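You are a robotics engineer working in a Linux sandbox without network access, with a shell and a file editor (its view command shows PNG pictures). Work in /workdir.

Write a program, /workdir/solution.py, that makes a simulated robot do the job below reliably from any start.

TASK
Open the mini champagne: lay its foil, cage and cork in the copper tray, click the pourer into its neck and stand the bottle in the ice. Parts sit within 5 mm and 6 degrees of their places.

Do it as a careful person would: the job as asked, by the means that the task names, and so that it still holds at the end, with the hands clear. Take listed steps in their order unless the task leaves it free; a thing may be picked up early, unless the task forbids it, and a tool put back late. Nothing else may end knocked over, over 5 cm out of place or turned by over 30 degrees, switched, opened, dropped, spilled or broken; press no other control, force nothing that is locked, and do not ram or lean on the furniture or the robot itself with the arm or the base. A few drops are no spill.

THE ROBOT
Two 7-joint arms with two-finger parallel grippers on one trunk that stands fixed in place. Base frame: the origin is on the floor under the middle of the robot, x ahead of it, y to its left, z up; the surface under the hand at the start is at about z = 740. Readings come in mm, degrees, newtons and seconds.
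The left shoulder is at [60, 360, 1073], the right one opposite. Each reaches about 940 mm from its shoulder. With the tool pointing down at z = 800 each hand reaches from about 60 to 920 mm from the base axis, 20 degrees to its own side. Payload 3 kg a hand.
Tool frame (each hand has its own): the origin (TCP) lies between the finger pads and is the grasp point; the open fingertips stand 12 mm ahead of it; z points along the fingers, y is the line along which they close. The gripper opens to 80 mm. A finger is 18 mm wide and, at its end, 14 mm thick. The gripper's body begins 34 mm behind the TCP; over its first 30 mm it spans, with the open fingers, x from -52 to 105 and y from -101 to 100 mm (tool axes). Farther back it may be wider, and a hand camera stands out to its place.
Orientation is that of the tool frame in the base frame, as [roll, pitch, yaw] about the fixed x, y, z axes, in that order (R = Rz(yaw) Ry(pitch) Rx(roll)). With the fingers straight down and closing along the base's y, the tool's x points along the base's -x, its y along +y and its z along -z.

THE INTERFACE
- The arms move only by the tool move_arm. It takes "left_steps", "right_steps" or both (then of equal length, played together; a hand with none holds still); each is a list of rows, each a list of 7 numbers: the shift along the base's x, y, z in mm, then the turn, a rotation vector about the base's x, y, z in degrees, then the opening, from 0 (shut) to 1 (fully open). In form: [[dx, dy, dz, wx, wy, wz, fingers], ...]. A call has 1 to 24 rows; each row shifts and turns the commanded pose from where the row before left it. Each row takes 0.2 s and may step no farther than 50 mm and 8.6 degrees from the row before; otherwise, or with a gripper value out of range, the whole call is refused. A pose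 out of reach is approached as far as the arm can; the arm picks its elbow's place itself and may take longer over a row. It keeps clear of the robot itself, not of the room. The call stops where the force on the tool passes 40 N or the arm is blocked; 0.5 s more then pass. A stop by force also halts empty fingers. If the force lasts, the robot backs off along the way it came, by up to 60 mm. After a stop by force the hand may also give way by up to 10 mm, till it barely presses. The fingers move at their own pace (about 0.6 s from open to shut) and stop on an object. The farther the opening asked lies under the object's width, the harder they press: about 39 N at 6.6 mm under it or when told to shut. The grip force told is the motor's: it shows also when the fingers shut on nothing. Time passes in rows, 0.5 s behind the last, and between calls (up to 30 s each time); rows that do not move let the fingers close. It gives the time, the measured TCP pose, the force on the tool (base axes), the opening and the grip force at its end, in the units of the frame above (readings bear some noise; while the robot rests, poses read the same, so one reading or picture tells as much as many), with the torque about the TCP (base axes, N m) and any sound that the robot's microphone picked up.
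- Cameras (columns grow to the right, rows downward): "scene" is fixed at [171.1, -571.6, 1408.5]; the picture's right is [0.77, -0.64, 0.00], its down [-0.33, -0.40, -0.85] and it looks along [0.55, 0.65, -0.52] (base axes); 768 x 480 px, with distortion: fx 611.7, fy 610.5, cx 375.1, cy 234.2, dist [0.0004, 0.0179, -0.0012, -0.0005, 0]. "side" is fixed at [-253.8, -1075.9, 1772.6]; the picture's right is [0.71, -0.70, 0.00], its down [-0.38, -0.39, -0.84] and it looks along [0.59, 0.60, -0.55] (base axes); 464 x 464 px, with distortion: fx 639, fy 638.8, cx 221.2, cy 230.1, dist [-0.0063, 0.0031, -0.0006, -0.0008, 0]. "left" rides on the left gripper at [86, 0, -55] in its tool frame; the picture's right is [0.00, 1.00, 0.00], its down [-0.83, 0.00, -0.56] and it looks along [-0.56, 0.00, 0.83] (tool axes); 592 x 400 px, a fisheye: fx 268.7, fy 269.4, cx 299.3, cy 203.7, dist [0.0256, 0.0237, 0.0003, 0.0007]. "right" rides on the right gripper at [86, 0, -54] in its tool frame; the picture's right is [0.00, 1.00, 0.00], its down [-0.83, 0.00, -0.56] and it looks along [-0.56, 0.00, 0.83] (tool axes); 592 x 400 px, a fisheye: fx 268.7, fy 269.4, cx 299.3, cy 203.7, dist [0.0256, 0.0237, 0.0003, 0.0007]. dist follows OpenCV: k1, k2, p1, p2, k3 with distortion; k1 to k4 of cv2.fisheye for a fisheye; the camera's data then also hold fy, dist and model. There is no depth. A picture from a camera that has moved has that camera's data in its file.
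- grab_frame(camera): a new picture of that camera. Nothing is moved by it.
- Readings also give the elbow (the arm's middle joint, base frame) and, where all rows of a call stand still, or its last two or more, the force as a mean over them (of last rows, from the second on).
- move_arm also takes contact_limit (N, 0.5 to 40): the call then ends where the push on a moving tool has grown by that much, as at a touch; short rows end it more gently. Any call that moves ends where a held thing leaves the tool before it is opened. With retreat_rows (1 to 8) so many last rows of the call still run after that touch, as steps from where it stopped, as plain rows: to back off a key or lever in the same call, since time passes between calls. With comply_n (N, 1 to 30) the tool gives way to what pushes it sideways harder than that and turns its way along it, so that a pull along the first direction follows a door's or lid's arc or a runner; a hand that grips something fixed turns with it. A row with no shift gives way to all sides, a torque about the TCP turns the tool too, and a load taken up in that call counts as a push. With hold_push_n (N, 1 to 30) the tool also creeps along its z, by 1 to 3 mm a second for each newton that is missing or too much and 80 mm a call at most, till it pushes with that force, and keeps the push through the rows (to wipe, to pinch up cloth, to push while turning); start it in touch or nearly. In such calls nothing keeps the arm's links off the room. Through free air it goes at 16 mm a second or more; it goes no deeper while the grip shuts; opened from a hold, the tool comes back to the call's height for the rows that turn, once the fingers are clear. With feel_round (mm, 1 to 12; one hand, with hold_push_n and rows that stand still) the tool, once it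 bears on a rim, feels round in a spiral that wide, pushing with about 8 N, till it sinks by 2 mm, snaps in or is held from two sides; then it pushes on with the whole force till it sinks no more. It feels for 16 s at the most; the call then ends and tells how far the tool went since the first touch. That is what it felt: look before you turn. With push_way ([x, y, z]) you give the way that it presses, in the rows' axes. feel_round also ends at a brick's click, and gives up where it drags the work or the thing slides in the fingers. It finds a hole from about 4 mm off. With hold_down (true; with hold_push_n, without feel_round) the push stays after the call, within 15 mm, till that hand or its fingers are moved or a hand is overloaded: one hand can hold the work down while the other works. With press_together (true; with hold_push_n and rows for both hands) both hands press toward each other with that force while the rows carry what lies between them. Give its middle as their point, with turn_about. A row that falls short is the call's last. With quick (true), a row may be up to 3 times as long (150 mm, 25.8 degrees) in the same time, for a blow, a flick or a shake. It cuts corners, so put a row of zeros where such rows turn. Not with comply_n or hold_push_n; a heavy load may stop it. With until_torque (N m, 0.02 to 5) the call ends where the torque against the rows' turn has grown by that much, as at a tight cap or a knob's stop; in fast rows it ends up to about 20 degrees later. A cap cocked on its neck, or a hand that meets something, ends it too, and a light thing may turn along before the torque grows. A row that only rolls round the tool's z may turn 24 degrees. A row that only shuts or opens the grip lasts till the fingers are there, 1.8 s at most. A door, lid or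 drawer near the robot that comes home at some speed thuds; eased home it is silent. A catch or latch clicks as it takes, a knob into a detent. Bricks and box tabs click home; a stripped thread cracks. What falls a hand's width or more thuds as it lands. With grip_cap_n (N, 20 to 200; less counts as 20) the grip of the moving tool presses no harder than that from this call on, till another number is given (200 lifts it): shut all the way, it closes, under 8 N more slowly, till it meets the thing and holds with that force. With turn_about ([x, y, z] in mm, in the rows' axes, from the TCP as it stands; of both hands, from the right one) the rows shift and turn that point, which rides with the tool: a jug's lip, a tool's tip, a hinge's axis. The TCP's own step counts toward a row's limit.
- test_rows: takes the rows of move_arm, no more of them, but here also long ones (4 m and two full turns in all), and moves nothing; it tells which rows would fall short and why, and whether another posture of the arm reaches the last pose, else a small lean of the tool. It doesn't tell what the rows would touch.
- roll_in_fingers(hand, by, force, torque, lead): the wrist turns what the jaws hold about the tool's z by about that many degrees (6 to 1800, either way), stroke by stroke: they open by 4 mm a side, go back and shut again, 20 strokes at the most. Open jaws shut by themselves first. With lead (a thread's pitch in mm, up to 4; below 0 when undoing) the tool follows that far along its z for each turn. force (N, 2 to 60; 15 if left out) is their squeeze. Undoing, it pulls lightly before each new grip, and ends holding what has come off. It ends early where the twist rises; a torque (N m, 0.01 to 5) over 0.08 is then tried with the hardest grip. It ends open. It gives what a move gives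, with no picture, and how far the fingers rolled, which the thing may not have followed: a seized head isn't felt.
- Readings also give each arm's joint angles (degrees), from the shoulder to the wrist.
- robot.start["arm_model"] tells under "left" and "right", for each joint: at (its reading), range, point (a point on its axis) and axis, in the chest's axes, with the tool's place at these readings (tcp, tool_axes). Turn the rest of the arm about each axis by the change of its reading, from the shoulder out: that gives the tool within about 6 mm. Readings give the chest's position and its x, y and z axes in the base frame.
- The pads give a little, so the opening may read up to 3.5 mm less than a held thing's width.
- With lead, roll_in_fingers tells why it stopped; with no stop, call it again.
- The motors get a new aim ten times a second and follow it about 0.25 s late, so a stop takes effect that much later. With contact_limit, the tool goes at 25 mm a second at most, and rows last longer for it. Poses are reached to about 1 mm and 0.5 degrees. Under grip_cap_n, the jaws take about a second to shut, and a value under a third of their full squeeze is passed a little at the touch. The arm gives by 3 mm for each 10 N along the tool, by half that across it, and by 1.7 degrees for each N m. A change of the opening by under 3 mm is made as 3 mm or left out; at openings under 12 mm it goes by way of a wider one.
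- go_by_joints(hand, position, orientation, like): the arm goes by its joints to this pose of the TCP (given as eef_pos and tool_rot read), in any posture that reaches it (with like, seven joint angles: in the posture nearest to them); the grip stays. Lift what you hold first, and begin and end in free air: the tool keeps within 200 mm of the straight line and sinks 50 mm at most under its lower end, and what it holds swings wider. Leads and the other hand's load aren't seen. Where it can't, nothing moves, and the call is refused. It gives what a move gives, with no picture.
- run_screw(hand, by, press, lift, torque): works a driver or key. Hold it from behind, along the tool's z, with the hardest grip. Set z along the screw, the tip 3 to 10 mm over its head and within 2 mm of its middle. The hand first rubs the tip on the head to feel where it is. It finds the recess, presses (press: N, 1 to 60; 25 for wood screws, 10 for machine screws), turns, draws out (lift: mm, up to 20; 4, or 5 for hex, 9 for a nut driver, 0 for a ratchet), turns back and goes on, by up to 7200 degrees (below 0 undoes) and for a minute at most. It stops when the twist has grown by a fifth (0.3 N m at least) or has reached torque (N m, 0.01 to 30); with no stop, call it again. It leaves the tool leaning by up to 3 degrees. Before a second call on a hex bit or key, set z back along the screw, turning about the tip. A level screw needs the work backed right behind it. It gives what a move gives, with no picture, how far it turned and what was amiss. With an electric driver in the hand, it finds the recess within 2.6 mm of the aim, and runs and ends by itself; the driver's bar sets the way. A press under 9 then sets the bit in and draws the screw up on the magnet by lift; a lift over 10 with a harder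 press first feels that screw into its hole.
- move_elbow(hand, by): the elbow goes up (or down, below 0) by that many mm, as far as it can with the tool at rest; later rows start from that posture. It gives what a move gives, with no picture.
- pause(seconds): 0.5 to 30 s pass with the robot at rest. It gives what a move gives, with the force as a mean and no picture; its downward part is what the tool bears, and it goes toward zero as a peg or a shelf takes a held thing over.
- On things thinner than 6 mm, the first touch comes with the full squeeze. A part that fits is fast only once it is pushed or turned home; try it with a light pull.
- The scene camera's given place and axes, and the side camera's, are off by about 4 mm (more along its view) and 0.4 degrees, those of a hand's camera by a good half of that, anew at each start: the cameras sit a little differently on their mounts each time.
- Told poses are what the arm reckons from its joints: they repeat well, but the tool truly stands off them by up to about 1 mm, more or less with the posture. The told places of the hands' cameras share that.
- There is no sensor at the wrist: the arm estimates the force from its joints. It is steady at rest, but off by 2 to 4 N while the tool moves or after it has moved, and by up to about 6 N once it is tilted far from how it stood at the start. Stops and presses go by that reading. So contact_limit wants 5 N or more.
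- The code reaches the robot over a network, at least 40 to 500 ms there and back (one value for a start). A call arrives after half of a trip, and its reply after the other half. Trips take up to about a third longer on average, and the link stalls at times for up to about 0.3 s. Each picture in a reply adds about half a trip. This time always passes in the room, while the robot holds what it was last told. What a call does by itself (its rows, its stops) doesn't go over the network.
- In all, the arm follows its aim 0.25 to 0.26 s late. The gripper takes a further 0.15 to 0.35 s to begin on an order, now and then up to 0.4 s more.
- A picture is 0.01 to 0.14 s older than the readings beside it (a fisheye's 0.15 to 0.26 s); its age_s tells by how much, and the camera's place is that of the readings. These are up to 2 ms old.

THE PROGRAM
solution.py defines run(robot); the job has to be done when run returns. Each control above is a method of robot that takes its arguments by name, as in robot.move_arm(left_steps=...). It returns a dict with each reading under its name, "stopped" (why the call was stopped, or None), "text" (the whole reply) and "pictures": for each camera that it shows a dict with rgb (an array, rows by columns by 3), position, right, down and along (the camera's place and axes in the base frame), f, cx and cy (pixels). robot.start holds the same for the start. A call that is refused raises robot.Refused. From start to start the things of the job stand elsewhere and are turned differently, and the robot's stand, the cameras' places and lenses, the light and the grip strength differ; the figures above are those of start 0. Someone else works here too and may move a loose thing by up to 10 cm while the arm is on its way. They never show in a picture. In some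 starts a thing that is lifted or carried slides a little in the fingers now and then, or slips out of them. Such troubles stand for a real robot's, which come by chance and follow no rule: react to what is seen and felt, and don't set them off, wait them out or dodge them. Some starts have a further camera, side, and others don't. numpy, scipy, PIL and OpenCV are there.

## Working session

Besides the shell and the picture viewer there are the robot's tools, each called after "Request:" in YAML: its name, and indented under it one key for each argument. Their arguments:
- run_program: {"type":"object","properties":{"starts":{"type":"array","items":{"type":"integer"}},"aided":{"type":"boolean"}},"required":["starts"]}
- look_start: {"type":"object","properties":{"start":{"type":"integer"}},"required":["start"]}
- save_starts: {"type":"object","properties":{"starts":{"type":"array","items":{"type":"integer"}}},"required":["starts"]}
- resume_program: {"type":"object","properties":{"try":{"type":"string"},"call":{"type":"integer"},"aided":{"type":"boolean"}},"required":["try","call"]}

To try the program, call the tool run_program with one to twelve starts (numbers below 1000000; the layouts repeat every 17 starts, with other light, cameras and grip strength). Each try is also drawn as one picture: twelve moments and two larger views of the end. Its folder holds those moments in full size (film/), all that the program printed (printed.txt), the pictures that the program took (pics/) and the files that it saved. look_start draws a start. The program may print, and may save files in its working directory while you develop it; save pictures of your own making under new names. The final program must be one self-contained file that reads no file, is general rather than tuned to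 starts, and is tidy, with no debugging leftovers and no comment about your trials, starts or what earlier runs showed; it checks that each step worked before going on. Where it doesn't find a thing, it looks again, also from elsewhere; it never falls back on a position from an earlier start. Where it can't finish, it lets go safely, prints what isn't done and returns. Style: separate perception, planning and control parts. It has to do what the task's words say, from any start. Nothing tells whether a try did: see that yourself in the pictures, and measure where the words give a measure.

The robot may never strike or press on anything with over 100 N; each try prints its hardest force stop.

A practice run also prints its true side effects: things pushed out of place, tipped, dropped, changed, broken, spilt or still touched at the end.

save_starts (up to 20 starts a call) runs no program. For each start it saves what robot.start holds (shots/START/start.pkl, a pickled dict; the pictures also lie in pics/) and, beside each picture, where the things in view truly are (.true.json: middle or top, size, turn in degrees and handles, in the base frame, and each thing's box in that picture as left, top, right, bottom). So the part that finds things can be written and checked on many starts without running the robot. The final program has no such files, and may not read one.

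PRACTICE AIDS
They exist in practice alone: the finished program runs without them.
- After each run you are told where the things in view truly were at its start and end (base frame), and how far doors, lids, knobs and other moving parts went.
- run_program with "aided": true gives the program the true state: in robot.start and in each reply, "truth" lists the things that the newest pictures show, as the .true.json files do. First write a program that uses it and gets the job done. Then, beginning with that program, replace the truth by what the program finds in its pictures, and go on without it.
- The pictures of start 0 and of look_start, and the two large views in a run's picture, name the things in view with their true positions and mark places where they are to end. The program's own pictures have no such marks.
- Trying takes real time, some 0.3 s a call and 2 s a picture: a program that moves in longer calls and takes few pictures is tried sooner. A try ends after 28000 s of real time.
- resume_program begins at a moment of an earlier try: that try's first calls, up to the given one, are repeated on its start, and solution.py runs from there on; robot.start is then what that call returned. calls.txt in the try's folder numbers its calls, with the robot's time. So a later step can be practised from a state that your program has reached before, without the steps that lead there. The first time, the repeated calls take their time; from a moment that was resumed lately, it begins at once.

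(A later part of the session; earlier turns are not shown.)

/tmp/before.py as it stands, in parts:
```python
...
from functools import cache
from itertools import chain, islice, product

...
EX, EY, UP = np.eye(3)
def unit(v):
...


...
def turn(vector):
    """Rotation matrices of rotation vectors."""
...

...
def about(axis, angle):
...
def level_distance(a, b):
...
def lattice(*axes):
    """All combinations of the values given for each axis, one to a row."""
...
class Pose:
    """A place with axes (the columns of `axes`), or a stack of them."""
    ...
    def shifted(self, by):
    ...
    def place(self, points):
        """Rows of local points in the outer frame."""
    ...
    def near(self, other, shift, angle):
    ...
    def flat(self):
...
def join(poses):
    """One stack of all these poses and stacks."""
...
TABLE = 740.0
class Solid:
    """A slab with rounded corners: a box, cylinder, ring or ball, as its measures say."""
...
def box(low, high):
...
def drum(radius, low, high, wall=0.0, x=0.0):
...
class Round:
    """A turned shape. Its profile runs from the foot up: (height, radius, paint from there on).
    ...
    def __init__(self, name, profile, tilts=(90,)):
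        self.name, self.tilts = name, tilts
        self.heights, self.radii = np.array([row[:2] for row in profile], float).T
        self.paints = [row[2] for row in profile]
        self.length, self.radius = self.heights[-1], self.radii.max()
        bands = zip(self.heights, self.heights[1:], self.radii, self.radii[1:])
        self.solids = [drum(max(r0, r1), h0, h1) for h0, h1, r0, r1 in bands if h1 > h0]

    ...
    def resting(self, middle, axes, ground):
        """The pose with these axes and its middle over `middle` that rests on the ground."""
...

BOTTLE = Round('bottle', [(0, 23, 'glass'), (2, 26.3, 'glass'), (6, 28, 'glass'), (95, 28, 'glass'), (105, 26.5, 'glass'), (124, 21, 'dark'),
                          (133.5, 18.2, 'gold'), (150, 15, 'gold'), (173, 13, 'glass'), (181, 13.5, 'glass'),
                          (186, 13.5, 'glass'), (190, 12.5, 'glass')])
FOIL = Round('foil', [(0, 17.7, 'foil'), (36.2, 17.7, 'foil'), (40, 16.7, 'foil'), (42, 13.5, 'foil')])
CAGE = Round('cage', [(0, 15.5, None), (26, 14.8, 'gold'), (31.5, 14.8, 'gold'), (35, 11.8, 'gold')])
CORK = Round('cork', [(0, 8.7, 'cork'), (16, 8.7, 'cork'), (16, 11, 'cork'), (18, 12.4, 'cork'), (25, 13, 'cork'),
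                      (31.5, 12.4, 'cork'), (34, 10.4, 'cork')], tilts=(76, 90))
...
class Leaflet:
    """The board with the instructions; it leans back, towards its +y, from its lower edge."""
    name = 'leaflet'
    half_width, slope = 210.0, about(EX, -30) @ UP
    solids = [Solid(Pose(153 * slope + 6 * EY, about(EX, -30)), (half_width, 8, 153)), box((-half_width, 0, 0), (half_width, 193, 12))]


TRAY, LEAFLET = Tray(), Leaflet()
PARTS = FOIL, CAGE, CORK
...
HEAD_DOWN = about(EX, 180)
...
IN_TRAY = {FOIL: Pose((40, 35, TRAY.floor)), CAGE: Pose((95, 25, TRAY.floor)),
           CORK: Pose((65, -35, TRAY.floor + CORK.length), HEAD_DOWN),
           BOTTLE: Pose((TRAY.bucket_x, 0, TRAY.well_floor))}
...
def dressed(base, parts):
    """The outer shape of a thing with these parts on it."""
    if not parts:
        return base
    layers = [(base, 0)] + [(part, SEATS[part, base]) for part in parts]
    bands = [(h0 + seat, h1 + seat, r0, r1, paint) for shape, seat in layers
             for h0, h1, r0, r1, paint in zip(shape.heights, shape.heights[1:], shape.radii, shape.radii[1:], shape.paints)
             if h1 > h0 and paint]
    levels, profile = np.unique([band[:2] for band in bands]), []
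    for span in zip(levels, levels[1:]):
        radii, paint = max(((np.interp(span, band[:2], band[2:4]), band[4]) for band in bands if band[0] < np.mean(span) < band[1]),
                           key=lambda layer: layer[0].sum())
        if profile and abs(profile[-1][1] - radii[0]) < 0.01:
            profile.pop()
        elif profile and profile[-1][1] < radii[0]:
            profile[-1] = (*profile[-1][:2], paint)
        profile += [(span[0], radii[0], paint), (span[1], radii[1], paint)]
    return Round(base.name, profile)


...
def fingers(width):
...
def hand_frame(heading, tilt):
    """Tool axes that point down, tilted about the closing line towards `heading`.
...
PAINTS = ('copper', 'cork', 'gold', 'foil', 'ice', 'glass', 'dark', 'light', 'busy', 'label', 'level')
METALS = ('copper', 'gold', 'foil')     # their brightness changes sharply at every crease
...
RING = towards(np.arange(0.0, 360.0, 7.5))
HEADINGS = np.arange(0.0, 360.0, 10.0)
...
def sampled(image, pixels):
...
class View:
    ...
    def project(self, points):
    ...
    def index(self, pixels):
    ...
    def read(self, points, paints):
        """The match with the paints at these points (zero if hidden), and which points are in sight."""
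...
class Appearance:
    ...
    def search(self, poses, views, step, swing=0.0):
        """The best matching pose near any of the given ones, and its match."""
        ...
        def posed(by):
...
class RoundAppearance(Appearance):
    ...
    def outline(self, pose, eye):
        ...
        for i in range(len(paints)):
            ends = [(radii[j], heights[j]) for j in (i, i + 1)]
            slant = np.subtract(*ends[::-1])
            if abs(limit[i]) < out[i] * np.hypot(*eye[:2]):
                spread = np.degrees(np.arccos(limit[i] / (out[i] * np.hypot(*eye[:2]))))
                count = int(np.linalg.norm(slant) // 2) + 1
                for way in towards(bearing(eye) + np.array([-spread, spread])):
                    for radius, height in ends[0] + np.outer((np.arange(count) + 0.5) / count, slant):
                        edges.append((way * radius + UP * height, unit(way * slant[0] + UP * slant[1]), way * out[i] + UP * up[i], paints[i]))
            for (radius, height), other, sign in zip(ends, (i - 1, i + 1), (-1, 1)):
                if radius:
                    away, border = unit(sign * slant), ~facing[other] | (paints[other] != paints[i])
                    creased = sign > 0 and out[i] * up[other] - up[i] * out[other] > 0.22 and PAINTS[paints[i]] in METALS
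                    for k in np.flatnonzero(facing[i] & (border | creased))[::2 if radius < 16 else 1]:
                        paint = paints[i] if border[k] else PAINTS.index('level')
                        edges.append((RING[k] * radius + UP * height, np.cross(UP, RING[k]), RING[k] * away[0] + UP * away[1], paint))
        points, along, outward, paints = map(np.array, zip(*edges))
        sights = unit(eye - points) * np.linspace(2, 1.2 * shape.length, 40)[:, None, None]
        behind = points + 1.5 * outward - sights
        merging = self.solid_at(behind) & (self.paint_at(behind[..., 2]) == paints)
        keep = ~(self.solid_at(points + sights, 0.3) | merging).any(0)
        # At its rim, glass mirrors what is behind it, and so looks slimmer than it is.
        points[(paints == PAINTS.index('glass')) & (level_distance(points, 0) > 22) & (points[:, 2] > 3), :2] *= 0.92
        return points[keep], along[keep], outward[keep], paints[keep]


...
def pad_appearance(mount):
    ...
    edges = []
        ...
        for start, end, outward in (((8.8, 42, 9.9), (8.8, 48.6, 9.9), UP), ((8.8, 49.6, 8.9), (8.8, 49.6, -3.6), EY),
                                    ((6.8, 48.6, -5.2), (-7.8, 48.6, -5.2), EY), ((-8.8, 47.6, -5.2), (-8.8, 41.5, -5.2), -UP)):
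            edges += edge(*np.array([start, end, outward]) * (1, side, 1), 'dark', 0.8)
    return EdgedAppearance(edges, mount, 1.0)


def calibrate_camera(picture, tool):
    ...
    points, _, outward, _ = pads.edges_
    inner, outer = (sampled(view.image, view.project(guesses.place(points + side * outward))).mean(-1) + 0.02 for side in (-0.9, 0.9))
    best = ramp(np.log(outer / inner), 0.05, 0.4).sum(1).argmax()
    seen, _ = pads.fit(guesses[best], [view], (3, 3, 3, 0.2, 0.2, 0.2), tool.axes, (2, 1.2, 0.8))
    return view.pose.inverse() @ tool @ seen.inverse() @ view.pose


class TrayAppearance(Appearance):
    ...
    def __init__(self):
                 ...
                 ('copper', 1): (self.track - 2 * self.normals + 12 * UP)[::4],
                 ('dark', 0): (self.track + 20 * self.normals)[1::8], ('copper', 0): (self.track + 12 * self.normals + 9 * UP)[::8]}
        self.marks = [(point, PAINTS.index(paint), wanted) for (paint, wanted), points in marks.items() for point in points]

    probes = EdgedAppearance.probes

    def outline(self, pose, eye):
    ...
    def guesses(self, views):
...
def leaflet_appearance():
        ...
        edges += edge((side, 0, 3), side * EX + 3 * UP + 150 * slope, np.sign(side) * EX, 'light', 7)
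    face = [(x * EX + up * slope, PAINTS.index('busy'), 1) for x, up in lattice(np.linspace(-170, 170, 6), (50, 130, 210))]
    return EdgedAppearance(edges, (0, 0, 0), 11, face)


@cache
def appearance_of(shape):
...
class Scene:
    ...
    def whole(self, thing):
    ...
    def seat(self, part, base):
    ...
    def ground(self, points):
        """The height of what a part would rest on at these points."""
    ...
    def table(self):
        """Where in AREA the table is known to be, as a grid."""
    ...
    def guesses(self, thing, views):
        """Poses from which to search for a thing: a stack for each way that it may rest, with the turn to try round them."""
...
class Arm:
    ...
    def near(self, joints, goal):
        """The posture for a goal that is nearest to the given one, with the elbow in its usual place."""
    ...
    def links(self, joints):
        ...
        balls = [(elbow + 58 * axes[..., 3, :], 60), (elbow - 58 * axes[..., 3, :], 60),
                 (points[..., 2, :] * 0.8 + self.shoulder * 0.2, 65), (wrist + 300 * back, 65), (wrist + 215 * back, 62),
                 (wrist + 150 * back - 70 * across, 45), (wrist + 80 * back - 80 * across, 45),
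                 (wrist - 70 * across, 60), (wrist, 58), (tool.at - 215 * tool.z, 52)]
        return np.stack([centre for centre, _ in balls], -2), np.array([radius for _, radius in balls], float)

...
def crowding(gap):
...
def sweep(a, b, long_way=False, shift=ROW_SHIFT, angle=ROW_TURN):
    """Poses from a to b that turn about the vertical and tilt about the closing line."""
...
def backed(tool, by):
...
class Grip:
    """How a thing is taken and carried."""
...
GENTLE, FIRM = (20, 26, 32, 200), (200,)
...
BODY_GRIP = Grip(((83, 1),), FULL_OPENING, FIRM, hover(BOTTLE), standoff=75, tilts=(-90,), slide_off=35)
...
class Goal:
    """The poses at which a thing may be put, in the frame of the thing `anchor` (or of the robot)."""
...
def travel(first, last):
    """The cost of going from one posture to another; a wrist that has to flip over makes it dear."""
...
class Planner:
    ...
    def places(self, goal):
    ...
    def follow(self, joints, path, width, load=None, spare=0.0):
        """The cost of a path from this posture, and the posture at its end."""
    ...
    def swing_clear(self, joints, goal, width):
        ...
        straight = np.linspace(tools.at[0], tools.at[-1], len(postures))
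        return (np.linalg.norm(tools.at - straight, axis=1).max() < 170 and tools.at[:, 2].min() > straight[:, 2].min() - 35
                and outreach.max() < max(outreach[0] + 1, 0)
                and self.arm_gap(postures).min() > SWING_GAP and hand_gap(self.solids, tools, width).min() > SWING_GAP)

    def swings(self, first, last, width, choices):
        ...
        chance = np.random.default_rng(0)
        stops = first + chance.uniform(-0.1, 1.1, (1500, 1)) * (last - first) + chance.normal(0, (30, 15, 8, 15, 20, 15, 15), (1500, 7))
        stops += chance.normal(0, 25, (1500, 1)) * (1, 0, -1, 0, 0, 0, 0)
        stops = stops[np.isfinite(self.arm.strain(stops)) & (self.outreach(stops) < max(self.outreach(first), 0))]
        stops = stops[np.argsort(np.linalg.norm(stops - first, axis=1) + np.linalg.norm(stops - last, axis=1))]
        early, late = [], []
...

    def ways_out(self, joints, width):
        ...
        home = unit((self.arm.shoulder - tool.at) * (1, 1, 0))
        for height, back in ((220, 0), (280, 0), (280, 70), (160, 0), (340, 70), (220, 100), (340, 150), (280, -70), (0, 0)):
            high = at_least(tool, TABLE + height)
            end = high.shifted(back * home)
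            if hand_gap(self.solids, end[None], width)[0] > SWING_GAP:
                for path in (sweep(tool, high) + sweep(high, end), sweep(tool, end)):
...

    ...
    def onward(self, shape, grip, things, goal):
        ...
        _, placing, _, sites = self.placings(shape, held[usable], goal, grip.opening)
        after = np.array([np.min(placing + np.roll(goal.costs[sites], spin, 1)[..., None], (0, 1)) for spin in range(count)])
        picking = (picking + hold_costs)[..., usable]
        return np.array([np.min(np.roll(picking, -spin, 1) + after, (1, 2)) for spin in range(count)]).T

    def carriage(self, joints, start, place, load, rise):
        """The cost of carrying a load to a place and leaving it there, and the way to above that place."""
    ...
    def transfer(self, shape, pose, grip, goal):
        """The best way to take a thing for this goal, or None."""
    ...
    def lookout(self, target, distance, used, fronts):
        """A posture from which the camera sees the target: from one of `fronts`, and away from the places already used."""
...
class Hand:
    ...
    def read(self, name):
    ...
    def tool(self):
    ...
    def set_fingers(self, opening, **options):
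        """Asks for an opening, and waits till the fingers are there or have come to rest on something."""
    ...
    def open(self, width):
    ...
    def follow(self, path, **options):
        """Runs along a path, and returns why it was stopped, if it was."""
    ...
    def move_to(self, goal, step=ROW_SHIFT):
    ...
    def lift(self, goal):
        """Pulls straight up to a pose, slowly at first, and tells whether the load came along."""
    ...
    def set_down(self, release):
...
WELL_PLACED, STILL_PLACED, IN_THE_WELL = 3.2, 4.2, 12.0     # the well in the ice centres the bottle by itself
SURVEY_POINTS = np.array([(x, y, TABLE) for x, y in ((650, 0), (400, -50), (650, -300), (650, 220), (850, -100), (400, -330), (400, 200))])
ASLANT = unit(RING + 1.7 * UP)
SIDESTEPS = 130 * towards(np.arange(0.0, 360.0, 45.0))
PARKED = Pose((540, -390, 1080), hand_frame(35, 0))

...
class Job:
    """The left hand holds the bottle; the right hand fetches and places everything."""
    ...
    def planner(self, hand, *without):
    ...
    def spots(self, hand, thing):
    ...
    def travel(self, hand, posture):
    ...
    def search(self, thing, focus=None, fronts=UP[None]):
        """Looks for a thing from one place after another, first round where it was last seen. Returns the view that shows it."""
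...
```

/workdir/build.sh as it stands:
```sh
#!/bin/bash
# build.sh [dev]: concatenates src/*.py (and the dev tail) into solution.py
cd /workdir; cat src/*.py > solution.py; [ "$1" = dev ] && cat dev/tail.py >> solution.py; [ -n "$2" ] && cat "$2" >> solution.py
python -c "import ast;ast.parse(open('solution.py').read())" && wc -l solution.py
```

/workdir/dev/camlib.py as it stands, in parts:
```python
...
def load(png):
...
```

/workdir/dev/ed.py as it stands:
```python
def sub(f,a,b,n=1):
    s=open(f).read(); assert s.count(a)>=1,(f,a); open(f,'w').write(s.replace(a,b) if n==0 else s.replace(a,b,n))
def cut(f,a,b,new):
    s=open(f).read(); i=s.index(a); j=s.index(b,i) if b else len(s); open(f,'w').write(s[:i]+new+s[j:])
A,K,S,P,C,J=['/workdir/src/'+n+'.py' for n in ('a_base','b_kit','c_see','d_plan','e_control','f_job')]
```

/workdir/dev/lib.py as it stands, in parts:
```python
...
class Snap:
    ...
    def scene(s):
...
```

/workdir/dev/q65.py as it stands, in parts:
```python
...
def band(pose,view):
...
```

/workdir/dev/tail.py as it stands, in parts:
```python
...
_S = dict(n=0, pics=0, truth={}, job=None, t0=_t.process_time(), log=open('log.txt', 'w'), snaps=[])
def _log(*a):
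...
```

```bash
cd /workdir/dev; cp -r ../src /tmp/src_bak; cat > e_.py <<'E'
from ed import *
R={}
def rep(f,n,text): R.setdefault(f,{})[n]=text.strip('\n')
rep(K,94,'''
BOTTLE = Round('bottle', [(0, 23, 'glass'), (2, 26.3, 'glass'), (6, 28, 'glass'), (95, 28, 'glass'),
                          (105, 26.5, 'glass'), (124, 21, 'dark'), (133.5, 18.2, 'gold'), (150, 15, 'gold'),
                          (173, 13, 'glass'), (181, 13.5, 'glass'), (186, 13.5, 'glass'), (190, 12.5, 'glass')])
''')
R[K][95]=None; R[K][96]=None
rep(K,122,'''
    solids = [Solid(Pose(153 * slope + 6 * EY, about(EX, -30)), (half_width, 8, 153)),
              box((-half_width, 0, 0), (half_width, 193, 12))]
''')
rep(K,150,'''
             for (h0, h1), (r0, r1), paint in zip(pairwise(shape.heights), pairwise(shape.radii), shape.paints)
''')
rep(K,154,'''
        covering = [(np.interp(span, band[:2], band[2:4]), band[4]) for band in bands
                    if band[0] < np.mean(span) < band[1]]
        radii, paint = max(covering, key=lambda layer: layer[0].sum())
''')
R[K][155]=None
rep(S,64,'''
        blocks = np.dstack(np.meshgrid(*[np.arange(1.5, n + 1, 4) for n in self.size], indexing='ij'))
        blocks = (blocks - self.centre) / self.focal
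''')
rep(S,118,'''
            shares = np.stack([wanted / wanted.sum(), (1 - wanted) / (1 - wanted).sum()], 1)
            sums += np.array(view.read(points, paints)) @ shares
''')
rep(S,152,'''
            edges = [self.edges(variants, view, offsets, blur) for view in views]
            slopes, strength, extent, crease = map(np.concatenate, zip(*edges))
''')
rep(S,161,'''
        expected = extent @ (1 - 0.55 * crease)     # creases often do not show
        return posed(change), extent @ (mass > 0.3) / max(expected, 15)
''')
rep(S,164,'''
        """For each outline point: its motion by the variants, the edge strength across it, its length, if a crease."""
''')
rep(S,177,'''
        gradient = gaussian_filter1d(sampled(view.image, profile), max(1.4, blur / 1.5), axis=1, order=1)
        contrast = np.linalg.norm(gradient, axis=2)
''')
rep(S,181,'''
        depth = np.linalg.norm(places[shown] - view.eye, axis=1)
        extent = np.linalg.norm(ahead, axis=1) * depth / (0.2 * view.focal[0])
''')
rep(S,257,'''
                        edges.append((way * radius + UP * height, unit(way * slant[0] + UP * slant[1]),
                                      way * out[i] + UP * up[i], paints[i]))
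''')
rep(S,261,'''
                    bend = out[i] * up[other] - up[i] * out[other]
                    creased = sign > 0 and bend > 0.22 and PAINTS[paints[i]] in METALS
''')
rep(S,264,'''
                        edges.append((RING[k] * radius + UP * height, np.cross(UP, RING[k]),
                                      RING[k] * away[0] + UP * away[1], paint))
''')
rep(S,279,'''
    along, outward = unit(end - start), np.array(outward, float)
    return [(start + (end - start) * (i + 0.5) / count, along, outward, PAINTS.index(paint)) for i in range(count)]
''')
R[S][280]=None
rep(S,304,'''
                                    ((6.8, 48.6, -5.2), (-7.8, 48.6, -5.2), EY),
                                    ((-8.8, 47.6, -5.2), (-8.8, 41.5, -5.2), -UP)):
''')
rep(S,315,'''
    inner, outer = (sampled(view.image, view.project(guesses.place(points + side * outward))).mean(-1) + 0.02
                    for side in (-0.9, 0.9))
''')
rep(S,338,'''
                 ('dark', 0): (self.track + 20 * self.normals)[1::8],
                 ('copper', 0): (self.track + 12 * self.normals + 9 * UP)[::8]}
''')
rep(S,339,'''
        self.marks = [(point, PAINTS.index(paint), wanted)
                      for (paint, wanted), points in marks.items() for point in points]
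''')
rep(S,354,'''
                copper = np.full(keep.sum(), PAINTS.index('copper'))
                edges.append((points[keep], np.cross(UP, normals)[keep], sign * normals[keep], copper))
''')
rep(S,368,'''
    face = [(x * EX + up * slope, PAINTS.index('busy'), 1)
            for x, up in lattice(np.linspace(-170, 170, 6), (50, 130, 210))]
''')
rep(S,458,'''
    disc = cv2.getStructuringElement(cv2.MORPH_ELLIPSE, (11, 11))
    speck = cv2.morphologyEx(level, cv2.MORPH_BLACKHAT, disc)[face].max()
''')
rep(S,482,'''
    ways = np.eye(3)[None], HEAD_DOWN[None], lying
    return [shape.resting(middles[:, None], axes, ground[:, None]).flat() for axes in ways]
''')
rep(S,511,'''
        things = [thing for thing in (*self.poses, *self.bases)
                  if self.whole(thing) in self.poses and not {thing, self.whole(thing)} & {*without}]
''')
rep(S,536,'''
        axes = about(unit(np.cross(UP, pose.z)), rest - tilt) @ pose.axes
        return shape.resting(centre, axes, self.ground(centre[None])[0])
''')
rep(S,539,'''
        """How far a thing is from its place. The tray is measured in the same views, so that their errors cancel."""
''')
rep(S,559,'''
        zones = [off < TRAY.well_radius - 8, off < TRAY.bucket_radius - 8, in_tray]
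        return TABLE + np.select(zones, [TRAY.well_floor, TRAY.ice, TRAY.floor])
''')
rep(S,611,'''
        around = known.shifted(lattice(*[(0, -5, 5, -10, 10)] * 2, [0]))
        return appearance_of(self.shape(thing)).search(around, views, 5, swing)
''')
rep(S,648,'''
        """Poses from which to search for a thing: a stack for each way that it may rest, with the turn to try."""
''')
rep(S,666,'''
        """Looks for a thing anywhere in the views. False if it is not seen; a small one must show in two of them."""
''')
rep(P,8,'''
BERTHS = 113.0, 78.0    # the robot keeps a wrist and a flange this far from the balls that cover the other arm
''')
rep(P,119,'''
                 (points[..., 2, :] * 0.8 + self.shoulder * 0.2, 65),
                 (wrist + 300 * back, 65), (wrist + 215 * back, 62),
''')
rep(P,173,'''
    axes = about(UP, share * spin) @ a.axes @ turn(np.outer(share, rest))
    return list(Pose(a.at + np.outer(share, b.at - a.at), axes))
''')
rep(P,206,'''
    slide_off: float = 0.0  # how far the open fingers rise before they back off, lest a clinging pad drag the thing
''')
rep(P,224,'''
                    blind = self.blind_tilts[0] < tilt < self.blind_tilts[1]
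                    costs.append(0.1 * rank + crowding(2 * gap) / 4 + blind)
''')
rep(P,235,'''
        axes = about(EX, self.tilts) @ hand_frame(0, 90)
        grasps = join([Pose((-offset, 0, height), axes) for height, offset in self.spots])
''')
rep(P,245,'''
# A wire of the cage would dig into a pad and stick to it.
OFF_THE_WIRES = tuple(np.interp(np.abs(HEADINGS % 90 - 45), (5, 15, 25, 35), (8, 3, 0.2, 0)))
''')
rep(P,254,'''
WALL_GRIP = Grip(((80, 46),), 52, FIRM, 0, standoff=110, tilts=(-30, -15, 0, 15, 30))     # on the bucket's wall
''')
rep(P,393,'''
        return (np.linalg.norm(tools.at - straight, axis=1).max() < 170
                and tools.at[:, 2].min() > straight[:, 2].min() - 35
''')
rep(P,398,'''
        """Postures by which the arm can swing from one posture to the other, or None; `choices` stops are tried."""
''')
rep(P,402,'''
        stops = first + chance.uniform(-0.1, 1.1, (1500, 1)) * (last - first)
        stops += chance.normal(0, (30, 15, 8, 15, 20, 15, 15), (1500, 7))
''')
rep(P,421,'''
        for height, back in ((220, 0), (280, 0), (280, 70), (160, 0), (340, 70),
                             (220, 100), (340, 150), (280, -70), (0, 0)):
''')
rep(P,491,'''
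        sites = np.tile(np.arange(len(places)), len(variants))
        return tools, costs + leaning[:, None, None] + 1.5 * unseen, postures, sites
''')
rep(P,501,'''
        after = np.array([np.min(placing + np.roll(goal.costs[sites], spin, 1)[..., None], (0, 1))
                          for spin in range(count)])
''')
rep(P,546,'''
                carry_cost, _ = self.carriage(raised, lifted, places[j[k]], load, goal.rise)
                cost = costs[k] + max(reach_cost, lift_cost, carry_cost) / 2
''')
rep(P,580,'''
        moment = TRAY.bearing_radius * arc + np.cross(start - picks.at, end - start)[:, 2]
        lever = moment / np.hypot(level_distance(start, end), arc)
''')
rep(P,584,'''
            path = sweep(picks[k], ends[k]) + sweep(ends[k], backed(ends[k], WALL_GRIP.standoff))
            slide, _ = self.follow(postures[k], path, width)
''')
rep(P,589,'''
        """A posture from which the camera sees the target: from one of `fronts`, and away from the places used."""
''')
rep(P,622,'''
    """How hard it is for an arm to fill the tray at this pose; under 1 if it has many good ways for each part."""
''')
rep(P,690,'''
    leans = tuple((0, lean) for lean in (-6, 6, -12, 12, -18, 18, -23, 23))
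    return Goal(IN_TRAY[thing][None], costs, TRAY.bucket_top + 4, TRAY, leans)
''')
rep(C,22,'''
    roll, pitch = np.degrees([np.arctan2(-rest[1, 2], rest[1, 1]), np.arctan2(-rest[2, 0], rest[0, 0])])
    return [float(roll), float(pitch), float(yaw)]
''')
rep(J,8,'''
SURVEY_POINTS = np.array([(x, y, TABLE) for x, y in ((650, 0), (400, -50), (650, -300), (650, 220),
                                                     (850, -100), (400, -330), (400, 200))])
''')
rep(J,89,'''
        """Looks for a thing from place after place, first round where it was. Returns the view that shows it."""
''')
rep(J,96,'''
                used = [view.eye for view in views]
                self.travel(self.right, self.planner(self.right).lookout(target, distance, used, fronts))
''')
rep(J,147,'''
        """Brings the hand before a thing, and returns the transfer that `plan` makes for where it is seen then."""
''')
rep(J,156,'''
            waiting = backed(pick, transfer.load.grip.standoff)
            if self.scene.pose(thing).near(expected, 5, 8) and hand.tool.near(waiting, 25, 12):
''')
rep(J,205,'''
        """Lifts a thing off its seat. One that would be crushed is let go once it is loose, and retaken lightly."""
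''')
rep(J,256,'''
        """Carries the load to its aim or else to the table. Returns which it was, and the pose for letting it go."""
''')
rep(J,331,'''
        """Feels whether the held bottle still stands: a pull on its top may have drawn it up through the fingers."""
''')
rep(J,372,'''
            shape, pose = self.scene.shape(BOTTLE), self.scene.pose(BOTTLE)
            return self.planner(hand, BOTTLE).transfer(shape, pose, BODY_GRIP, goal)
''')
rep(J,375,'''
            if hand.set_down(release) > 3 or hand.load.height > BODY_GRIP.spots[0][0] + 5:      # it has slid down
''')
rep(J,394,'''
            if thing is BOTTLE or thing not in self.scene.poses:    # a part that lies astray does not hold up the rest
''')
for f,r in R.items():
    L=open(f).read().split('\n')
    open(f,'w').write('\n'.join(x for x in (r.get(i+1,l) for i,l in enumerate(L)) if x is not None))
sub(A,'from itertools import chain, islice, product','from itertools import chain, islice, pairwise, product')
sub(K,'''        bands = zip(self.heights, self.heights[1:], self.radii, self.radii[1:])
        self.solids = [drum(max(r0, r1), h0, h1) for h0, h1, r0, r1 in bands if h1 > h0]''','''        bands = zip(pairwise(self.heights), pairwise(self.radii))
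        self.solids = [drum(max(radii), low, high) for (low, high), radii in bands if high > low]''')
sub(K,'for span in zip(levels, levels[1:]):','for span in pairwise(levels):')
E
python e_.py; cd ..; ./build.sh; awk 'length>120' solution.py; diff /tmp/before.py solution.py | grep -c '^[<>]'; diff /tmp/before.py solution.py | head -70; python - <<'E'
import numpy as np
a={};b={}
exec(open('/tmp/before.py').read(),a.__class__(a) if 0 else a); exec(open('/workdir/solution.py').read(),b)
for ns in (a,b):
    d=ns['dressed'](ns['BOTTLE'],ns['PARTS']); print(d.heights.sum(),d.radii.sum(),len(d.solids),d.paints[-6:])
E
```

```text
2448 solution.py
182
11c11
< from itertools import chain, islice, product
---
> from itertools import chain, islice, pairwise, product
200,201c200,201
<         bands = zip(self.heights, self.heights[1:], self.radii, self.radii[1:])
<         self.solids = [drum(max(r0, r1), h0, h1) for h0, h1, r0, r1 in bands if h1 > h0]
---
>         bands = zip(pairwise(self.heights), pairwise(self.radii))
>         self.solids = [drum(max(radii), low, high) for (low, high), radii in bands if high > low]
220,222c220,222
< BOTTLE = Round('bottle', [(0, 23, 'glass'), (2, 26.3, 'glass'), (6, 28, 'glass'), (95, 28, 'glass'), (105, 26.5, 'glass'), (124, 21, 'dark'),
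<                           (133.5, 18.2, 'gold'), (150, 15, 'gold'), (173, 13, 'glass'), (181, 13.5, 'glass'),
<                           (186, 13.5, 'glass'), (190, 12.5, 'glass')])
---
> BOTTLE = Round('bottle', [(0, 23, 'glass'), (2, 26.3, 'glass'), (6, 28, 'glass'), (95, 28, 'glass'),
>                           (105, 26.5, 'glass'), (124, 21, 'dark'), (133.5, 18.2, 'gold'), (150, 15, 'gold'),
>                           (173, 13, 'glass'), (181, 13.5, 'glass'), (186, 13.5, 'glass'), (190, 12.5, 'glass')])
248c248,249
<     solids = [Solid(Pose(153 * slope + 6 * EY, about(EX, -30)), (half_width, 8, 153)), box((-half_width, 0, 0), (half_width, 193, 12))]
---
>     solids = [Solid(Pose(153 * slope + 6 * EY, about(EX, -30)), (half_width, 8, 153)),
>               box((-half_width, 0, 0), (half_width, 193, 12))]
276c277
<              for h0, h1, r0, r1, paint in zip(shape.heights, shape.heights[1:], shape.radii, shape.radii[1:], shape.paints)
---
>              for (h0, h1), (r0, r1), paint in zip(pairwise(shape.heights), pairwise(shape.radii), shape.paints)
279,281c280,283
<     for span in zip(levels, levels[1:]):
<         radii, paint = max(((np.interp(span, band[:2], band[2:4]), band[4]) for band in bands if band[0] < np.mean(span) < band[1]),
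<                            key=lambda layer: layer[0].sum())
---
>     for span in pairwise(levels):
>         covering = [(np.interp(span, band[:2], band[2:4]), band[4]) for band in bands
>                     if band[0] < np.mean(span) < band[1]]
>         radii, paint = max(covering, key=lambda layer: layer[0].sum())
378c380,381
<         blocks = (np.dstack(np.meshgrid(*[np.arange(1.5, n + 1, 4) for n in self.size], indexing='ij')) - self.centre) / self.focal
---
>         blocks = np.dstack(np.meshgrid(*[np.arange(1.5, n + 1, 4) for n in self.size], indexing='ij'))
>         blocks = (blocks - self.centre) / self.focal
432c435,436
<             sums += np.array(view.read(points, paints)) @ np.stack([wanted / wanted.sum(), (1 - wanted) / (1 - wanted).sum()], 1)
---
>             shares = np.stack([wanted / wanted.sum(), (1 - wanted) / (1 - wanted).sum()], 1)
>             sums += np.array(view.read(points, paints)) @ shares
466c470,471
<             slopes, strength, extent, crease = map(np.concatenate, zip(*[self.edges(variants, view, offsets, blur) for view in views]))
---
>             edges = [self.edges(variants, view, offsets, blur) for view in views]
>             slopes, strength, extent, crease = map(np.concatenate, zip(*edges))
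475c480,481
<         return posed(change), extent @ (mass > 0.3) / max(extent @ (1 - 0.55 * crease), 15)    # creases often do not show
---
>         expected = extent @ (1 - 0.55 * crease)     # creases often do not show
>         return posed(change), extent @ (mass > 0.3) / max(expected, 15)
478c484
<         """For each outline point: how the variants move it, the edge strength across it, its length in the picture, and whether it is a crease."""
---
>         """For each outline point: its motion by the variants, the edge strength across it, its length, if a crease."""
491c497,498
<         contrast = np.linalg.norm(gaussian_filter1d(sampled(view.image, profile), max(1.4, blur / 1.5), axis=1, order=1), axis=2)
---
>         gradient = gaussian_filter1d(sampled(view.image, profile), max(1.4, blur / 1.5), axis=1, order=1)
>         contrast = np.linalg.norm(gradient, axis=2)
495c502,503
<         extent = np.linalg.norm(ahead, axis=1) * np.linalg.norm(places[shown] - view.eye, axis=1) / (0.2 * view.focal[0])
---
>         depth = np.linalg.norm(places[shown] - view.eye, axis=1)
>         extent = np.linalg.norm(ahead, axis=1) * depth / (0.2 * view.focal[0])
3699.7 459.00823798627005 22 ['foil', 'foil', 'foil', 'foil', 'foil', 'foil']
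3699.7 459.00823798627005 22 ['foil', 'foil', 'foil', 'foil', 'foil', 'foil']
```

```bash
cd /workdir; cat dev/y45.py; cat > dev/y46.py <<'E'
# experiment: the bottle is raised in the left fingers before the cork; it slides in the right fingers once at the lift and once on the way
_lay46 = Job.lay
def _l46(self, thing):
    if thing is CORK and not _S.get('raised'):
        _S['raised'] = 1; h = self.left; s = h.tool
        h.set_fingers(h.width + 6); h.move_to(s.shifted(-13 * UP), 5); h.set_fingers(0); h.move_to(s, 5); _log('    FORCED RAISE')
    return _lay46(self, thing)
Job.lay = _l46
_po46 = Job.pull_off
def _p46(self, hand, load, width):
    if load.shape.name == 'bottle' and hand is self.right and not _S.get('slid'):
        _S['slid'] = 1; s = hand.tool
        hand.set_fingers(40); hand.move_to(s.shifted(26 * UP), 6); hand.set_fingers(0); _log('    FORCED SLIDE')
        return hand.lift(s.shifted(load.grip.lift * UP))
    return _po46(self, hand, load, width)
Job.pull_off = _p46
E
./build.sh dev dev/y46.py
```

```text
# practice only: lays the cage three times
_left = [2]
_ip = Job.is_placed
def _placed(self, thing):
    r = _ip(self, thing)
    if thing is CAGE and _left[0]: _left[0] -= 1; _log('    FORCED AGAIN', r); return False
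    return r
Job.is_placed = _placed
_run5 = run
def run(robot): _left[0] = 2; _run5(robot)
2571 solution.py
```

Request:
run_program:
  starts: [159,156,169,170,171,172,174,177]
  aided: true

```text
start 159: the program ran to its end; ended at 494 s after 237 calls; force stops 0; side effects: none; picture: runs/063_start159/film.png
truly, at the start (base frame, mm): chiller tray middle [784.0, -140.0, 788.0], turned -111.0 degrees; mini champagne bottle middle [729.0, 165.0, 835.0], turned -103.0 degrees; gold foil middle [729.0, 165.0, 932.0], turned -103.0 degrees; copper pourer middle [635.0, -90.0, 777.0], turned -90.0 degrees
truly, at the end (base frame, mm): chiller tray middle [784.0, -140.0, 788.0], turned -111.0 degrees; mini champagne bottle middle [803.0, -88.0, 851.0], turned -110.0 degrees; gold foil middle [803.0, -192.0, 765.0], turned -139.0 degrees; wire cage middle [772.0, -237.0, 761.0], turned -111.0 degrees; small cork middle [727.0, -190.0, 761.0], turned -123.0 degrees; copper pourer middle [803.0, -88.0, 962.0], turned -96.0 degrees
Trying again, since the bottle slid down in the fingers.
The job is done.
calls 236 pictures 32 cpu 60s time 494s
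rss 372
SCORE foil 2.2/z765/t0 cage 1.4/z761/t0 cork 2.1/z761/t180 bottle 1.0/z851/t0 yaws 0 1 pourer z962

start 156: the program ran to its end; ended at 520 s after 264 calls; force stops 0; side effects: none; picture: runs/063_start156/film.png
truly, at the start (base frame, mm): chiller tray middle [751.0, -59.0, 788.0], turned -176.0 degrees; mini champagne bottle middle [621.0, 134.0, 835.0], turned -165.0 degrees; gold foil middle [621.0, 134.0, 932.0], turned -165.0 degrees; copper pourer middle [585.0, -40.0, 777.0], turned -90.0 degrees
truly, at the end (base frame, mm): chiller tray middle [751.0, -59.0, 788.0], turned -176.0 degrees; mini champagne bottle middle [805.0, -52.0, 851.0], turned -172.0 degrees; gold foil middle [715.0, -96.0, 765.0], turned 165.0 degrees; wire cage middle [659.0, -91.0, 761.0], turned -176.0 degrees; small cork middle [683.0, -29.0, 761.0], turned 79.0 degrees; copper pourer middle [805.0, -52.0, 962.0], turned -87.0 degrees
Trying again, since the bottle slid down in the fingers.
The job is done.
calls 263 pictures 36 cpu 76s time 520s
rss 371
SCORE foil 1.6/z765/t0 cage 1.1/z761/t0 cork 0.8/z761/t180 bottle 3.3/z851/t0 yaws 0 4 pourer z962

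start 169: the program ran to its end; ended at 791 s after 438 calls; force stops 0; side effects: none; picture: runs/063_start169/film.png
truly, at the start (base frame, mm): chiller tray middle [772.0, -69.0, 788.0], turned 58.0 degrees; mini champagne bottle middle [771.0, 153.0, 835.0], turned 82.0 degrees; gold foil middle [771.0, 153.0, 932.0], turned 82.0 degrees; copper pourer middle [585.0, -40.0, 777.0], turned -90.0 degrees
truly, at the end (base frame, mm): chiller tray middle [781.0, -52.0, 788.0], turned 78.0 degrees; mini champagne bottle middle [769.0, -104.0, 851.0], turned 77.0 degrees; gold foil middle [755.0, -5.0, 765.0], turned 24.0 degrees; wire cage middle [777.0, 47.0, 761.0], turned 79.0 degrees; small cork middle [830.0, 5.0, 761.0], turned 123.0 degrees; copper pourer middle [769.0, -104.0, 962.0], turned -76.0 degrees; bottle leaflet middle [1077.0, -63.0, 873.0], turned -98.0 degrees
Trying again, since the bottle slid down in the fingers.
Stopped, since these are not in their places: cage. Not done: see that the parts are in place; move the hands clear.
calls 437 pictures 70 cpu 141s time 791s
rss 430
SCORE foil 0.6/z765/t0 cage 1.1/z761/t0 cork 1.4/z761/t180 bottle 1.9/z851/t0 yaws 1 -1 pourer z962

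start 170: the program ran to its end; ended at 606 s after 309 calls; force stops 0; side effects: none; picture: runs/063_start170/film.png
truly, at the start (base frame, mm): chiller tray middle [744.0, -154.0, 788.0], turned -72.0 degrees; mini champagne bottle middle [650.0, 150.0, 835.0], turned 150.0 degrees; gold foil middle [650.0, 150.0, 932.0], turned 150.0 degrees; copper pourer middle [585.0, -40.0, 777.0], turned -90.0 degrees
truly, at the end (base frame, mm): chiller tray middle [744.0, -154.0, 788.0], turned -72.0 degrees; mini champagne bottle middle [727.0, -102.0, 851.0], turned -71.0 degrees; gold foil middle [790.0, -182.0, 765.0], turned 141.0 degrees; wire cage middle [797.0, -236.0, 761.0], turned -72.0 degrees; small cork middle [732.0, -227.0, 761.0], turned 108.0 degrees; copper pourer middle [727.0, -102.0, 962.0], turned 66.0 degrees
Trying again, since the bottle slid down in the fingers.
The job is done.
calls 308 pictures 45 cpu 75s time 606s
rss 374
SCORE foil 0.8/z765/t0 cage 0.6/z761/t0 cork 1.3/z761/t180 bottle 0.3/z851/t0 yaws 0 1 pourer z962

start 171: the program ran to its end; ended at 566 s after 302 calls; force stops 0; side effects: none; picture: runs/063_start171/film.png
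truly, at the start (base frame, mm): chiller tray middle [824.0, -166.0, 788.0], turned -68.0 degrees; mini champagne bottle middle [768.0, 147.0, 835.0], turned 167.0 degrees; gold foil middle [768.0, 147.0, 932.0], turned 167.0 degrees; copper pourer middle [635.0, -90.0, 777.0], turned -90.0 degrees
truly, at the end (base frame, mm): chiller tray middle [824.0, -166.0, 788.0], turned -68.0 degrees; mini champagne bottle middle [802.0, -114.0, 851.0], turned -68.0 degrees; gold foil middle [871.0, -191.0, 765.0], turned 119.0 degrees; wire cage middle [884.0, -244.0, 761.0], turned -67.0 degrees; small cork middle [818.0, -239.0, 761.0], turned 29.0 degrees; copper pourer middle [802.0, -114.0, 962.0], turned 53.0 degrees
Trying again, since the bottle slid down in the fingers.
The job is done.
calls 301 pictures 40 cpu 70s time 566s
rss 404
SCORE foil 1.1/z765/t0 cage 1.4/z761/t0 cork 2.1/z761/t180 bottle 1.7/z851/t0 yaws 1 0 pourer z962

start 172: the program ran to its end; ended at 636 s after 290 calls; force stops 0; side effects: none; picture: runs/063_start172/film.png
truly, at the start (base frame, mm): chiller tray middle [766.0, -83.0, 788.0], turned -51.0 degrees; mini champagne bottle middle [604.0, 144.0, 835.0], turned 37.0 degrees; gold foil middle [604.0, 144.0, 932.0], turned 37.0 degrees; copper pourer middle [585.0, -40.0, 777.0], turned -90.0 degrees
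truly, at the end (base frame, mm): chiller tray middle [766.0, -83.0, 788.0], turned -51.0 degrees; mini champagne bottle middle [732.0, -39.0, 851.0], turned -48.0 degrees; gold foil middle [819.0, -91.0, 765.0], turned -7.0 degrees; wire cage middle [845.0, -144.0, 761.0], turned -50.0 degrees; small cork middle [781.0, -157.0, 761.0], turned 85.0 degrees; copper pourer middle [732.0, -39.0, 962.0], turned -165.0 degrees
Trying again, since the bottle slid down in the fingers.
The job is done.
calls 289 pictures 44 cpu 72s time 635s
rss 429
SCORE foil 1.2/z765/t0 cage 2.9/z761/t0 cork 2.0/z761/t180 bottle 1.4/z851/t0 yaws 1 3 pourer z962

start 174: the program ran to its end; ended at 661 s after 356 calls; force stops 0; side effects: none; picture: runs/063_start174/film.png
truly, at the start (base frame, mm): chiller tray middle [819.0, -111.0, 788.0], turned -56.0 degrees; mini champagne bottle middle [738.0, 188.0, 835.0], turned 162.0 degrees; gold foil middle [738.0, 188.0, 932.0], turned 162.0 degrees; copper pourer middle [635.0, 10.0, 777.0], turned -90.0 degrees
truly, at the end (base frame, mm): chiller tray middle [781.0, -126.0, 788.0], turned -56.0 degrees; mini champagne bottle middle [749.0, -80.0, 851.0], turned -56.0 degrees; gold foil middle [833.0, -141.0, 765.0], turned 127.0 degrees; wire cage middle [856.0, -192.0, 761.0], turned -57.0 degrees; small cork middle [789.0, -202.0, 761.0], turned -26.0 degrees; copper pourer middle [749.0, -80.0, 962.0], turned 59.0 degrees
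Trying again, since the bottle slid down in the fingers.
The job is done.
calls 355 pictures 52 cpu 112s time 661s
rss 390
SCORE foil 1.5/z765/t0 cage 1.7/z761/t0 cork 2.6/z761/t180 bottle 1.3/z851/t0 yaws -1 0 pourer z962

start 177: the program ran to its end; ended at 767 s after 369 calls; force stops 0; side effects: none; picture: runs/063_start177/film.png
truly, at the start (base frame, mm): chiller tray middle [873.0, -170.0, 788.0], turned 61.0 degrees; mini champagne bottle middle [709.0, 62.0, 835.0], turned -32.0 degrees; gold foil middle [709.0, 62.0, 932.0], turned -32.0 degrees; copper pourer middle [685.0, -140.0, 777.0], turned -90.0 degrees
truly, at the end (base frame, mm): chiller tray middle [832.0, -180.0, 788.0], turned 82.0 degrees; mini champagne bottle middle [824.0, -235.0, 851.0], turned 81.0 degrees; gold foil middle [804.0, -137.0, 765.0], turned -49.0 degrees; wire cage middle [818.0, -82.0, 761.0], turned 82.0 degrees; small cork middle [875.0, -119.0, 761.0], turned -159.0 degrees; copper pourer middle [824.0, -235.0, 962.0], turned 47.0 degrees
Trying again, since the bottle slid down in the fingers.
The job is done.
calls 368 pictures 55 cpu 95s time 766s
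rss 398
SCORE foil 1.8/z765/t0 cage 2.5/z761/t0 cork 1.7/z761/t180 bottle 0.6/z851/t0 yaws 0 -1 pourer z962
```

```bash
cd /workdir; grep -n "cage\|twist" runs/063_start169/log.txt | sed 's/ z\[[^]]*\]//' | cut -c1-150 | head -70; grep -h -A6 "FORCED RAISE" runs/063_start17[01]/log.txt | sed 's/ q\[[^]]*\]//' | cut -c1-140
```

```text
171:    approach cage cost 1.9 pick [580.9 129.6 943.2] h-80 t-22 l-0 anchor tray (6.3s)
185:    twist 1.0 err 0.1
194:    twist standing 0.0 err -0.4
197:    confirm cage True [779.   44.1 744. ] y78.6 ERR [1.  1.1 0.5] yaw -0.4 tilt 0.0/0 (0.1s)
198:    misplacement cage 1.7 views 1 (0.0s)
327:    confirm cage True [779.   43.9 744. ] y78.6 ERR [1.  0.9 0.5] yaw -0.4 tilt 0.0/0 (0.1s)
330:    misplacement cage 4.6 views 2 (0.0s)
336:    find cage False  (0.6s)
342:    find cage True [778.6  43.6 744. ] y78.6 ERR [0.6 0.6 0.5] yaw -0.4 tilt 0.0/0 (0.5s)
343:    misplacement cage 4.9 views 2 (0.0s)
349:    confirm cage True [779.2  43.6 744. ] y78.6 ERR [1.2 0.6 0.5] yaw -0.4 tilt 0.0/0 (0.1s)
350:    approach cage cost 2.3 pick [779.2  43.6 773. ] h-91 t-22 l0 anchor tray (1.0s)
355:    !! cage MOVED by [ 0.  0. 56.] now [778.  43. 817.] yaw 79.0 tilt 0
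365:    twist -1.0 err -0.9
373:    twist standing 0.0 err -0.8
376:    confirm cage True [778.7  47.9 744. ] y78.2 ERR [1.7 0.9 0.5] yaw -0.8 tilt 0.0/0 (0.0s)
377:    misplacement cage 1.2 views 1 (0.0s)
383:    confirm cage True [778.6  47.5 744. ] y78.2 ERR [1.6 0.5 0.5] yaw -0.8 tilt 0.0/0 (0.1s)
386:    misplacement cage 3.3 views 2 (0.0s)
390:    find cage False  (0.3s)
396:    find cage True [778.2  47.4 744. ] y78.2 ERR [1.2 0.4 0.5] yaw -0.8 tilt 0.0/0 (0.5s)
397:    misplacement cage 4.5 views 2 (0.0s)
404:    confirm cage True [778.6  47.4 744. ] y78.2 ERR [1.6 0.4 0.5] yaw -0.8 tilt 0.0/0 (0.1s)
405:    approach cage cost 1.9 pick [778.6  47.4 773. ] h-92 t-22 l0 anchor tray (1.2s)
409:    !! cage MOVED by [ 1.  1. 58.] now [778.  48. 819.] yaw 79.0 tilt 0
419:    twist 0.0 err -0.1
426:    twist standing 0.0 err -0.8
429:    confirm cage True [778.5  47.9 744. ] y78.2 ERR [1.5 0.9 0.5] yaw -0.8 tilt 0.0/0 (0.0s)
430:    misplacement cage 1.7 views 1 (0.0s)
436:    confirm cage True [778.4  47.6 744. ] y78.2 ERR [1.4 0.6 0.5] yaw -0.8 tilt 0.0/0 (0.1s)
439:    misplacement cage 3.3 views 2 (0.0s)
443:    find cage False  (0.3s)
449:    find cage True [778.1  47.7 744. ] y78.2 ERR [1.1 0.7 0.5] yaw -0.8 tilt 0.0/0 (0.6s)
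450:    misplacement cage 4.5 views 2 (0.0s)
533:    confirm cage True [777.9  47.6 744. ] y78.2 ERR [0.9 0.6 0.5] yaw -0.8 tilt 0.0/0 (0.1s)
536:    misplacement cage 4.2 views 3 (0.0s)
542:    find cage False  (0.3s)
548:    find cage True [779.5  46.  744. ] y78.2 ERR [ 2.5 -1.   0.5] yaw -0.8 tilt 0.0/0 (0.5s)
549:    misplacement cage 5.2 views 2 (0.0s)
551:    approach raised NoWay('there is no way to take the cage') (9.3s)
557:    confirm cage True [778.3  46.4 744. ] y78.2 ERR [ 1.3 -0.6  0.5] yaw -0.8 tilt 0.0/0 (0.1s)
560:    misplacement cage 4.0 views 3 (0.1s)
566:    find cage False  (0.3s)
572:    find cage True [779.4  46.2 744. ] y78.2 ERR [ 2.4 -0.8  0.5] yaw -0.8 tilt 0.0/0 (0.5s)
573:    misplacement cage 4.6 views 2 (0.0s)
575:    approach raised NoWay('there is no way to take the cage') (9.6s)
581:    confirm cage True [778.9  46.6 744. ] y78.2 ERR [ 1.9 -0.4  0.5] yaw -0.8 tilt 0.0/0 (0.1s)
584:    misplacement cage 4.3 views 3 (0.1s)
590:    find cage False  (0.3s)
596:    find cage True [779.4  46.2 744. ] y78.2 ERR [ 2.4 -0.8  0.5] yaw -0.8 tilt 0.0/0 (0.5s)
597:    misplacement cage 4.7 views 2 (0.0s)
607:<run_path>.NoWay: these are not in their places: cage
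611:SCORE foil 0.6/z765/t0 cage 1.1/z761/t0 cork 1.4/z761/t180 bottle 1.9/z851/t0 yaws 1 -1 pourer z962
    FORCED RAISE
  #115 202s l 14 {'contact_limit': 5} [579.2 132.1 809.9] h120 t-90 l0 F[ 6.   2.1 -1.2] w54.6/41  stopped in row 14 (left hand): the force 
    lower 1.5 (0.0s)
  #116 203s l 1  [578.5 131.3 810.1] h120 t-90 l0 F[6.3 2.3 2.3] w60.6/0  
  #117 204s l 3  [578.1 131.3 822.9] h120 t-90 l-0 F[5.4 1.3 1.3] w60.6/0  
  #118 206s l 1  [578.4 131.6 822.9] h120 t-90 l0 F[5.9 1.6 0.9] w54.6/40  
  #119 207s l 1  [578.4 131.5 822.9] h120 t-90 l0 F[5.8 1.7 0.9] w54.6/41  
--
    FORCED RAISE
  #109 190s l 14 {'contact_limit': 5} [630.3  71.7 809.7] h110 t-90 l-0 F[-0.5 -2.  -3.3] w55.2/29  stopped in row 14 (left hand): the force
    lower 2.3 (0.0s)
  #110 191s l 1  [630.5  71.6 809.9] h110 t-90 l-0 F[-0.8 -1.5  0.6] w61.2/0  
  #111 192s l 3  [629.4  71.1 821.5] h110 t-90 l-0 F[ 0.2 -1.5 -0.1] w61.2/0  
  #112 194s l 1  [629.6  71.1 821.8] h110 t-90 l-0 F[ 0.5 -1.5  0.3] w54.9/29  
  #113 195s l 1  [629.6  71.1 821.8] h110 t-90 l0 F[ 0.8 -1.1  0.4] w54.9/29  
```

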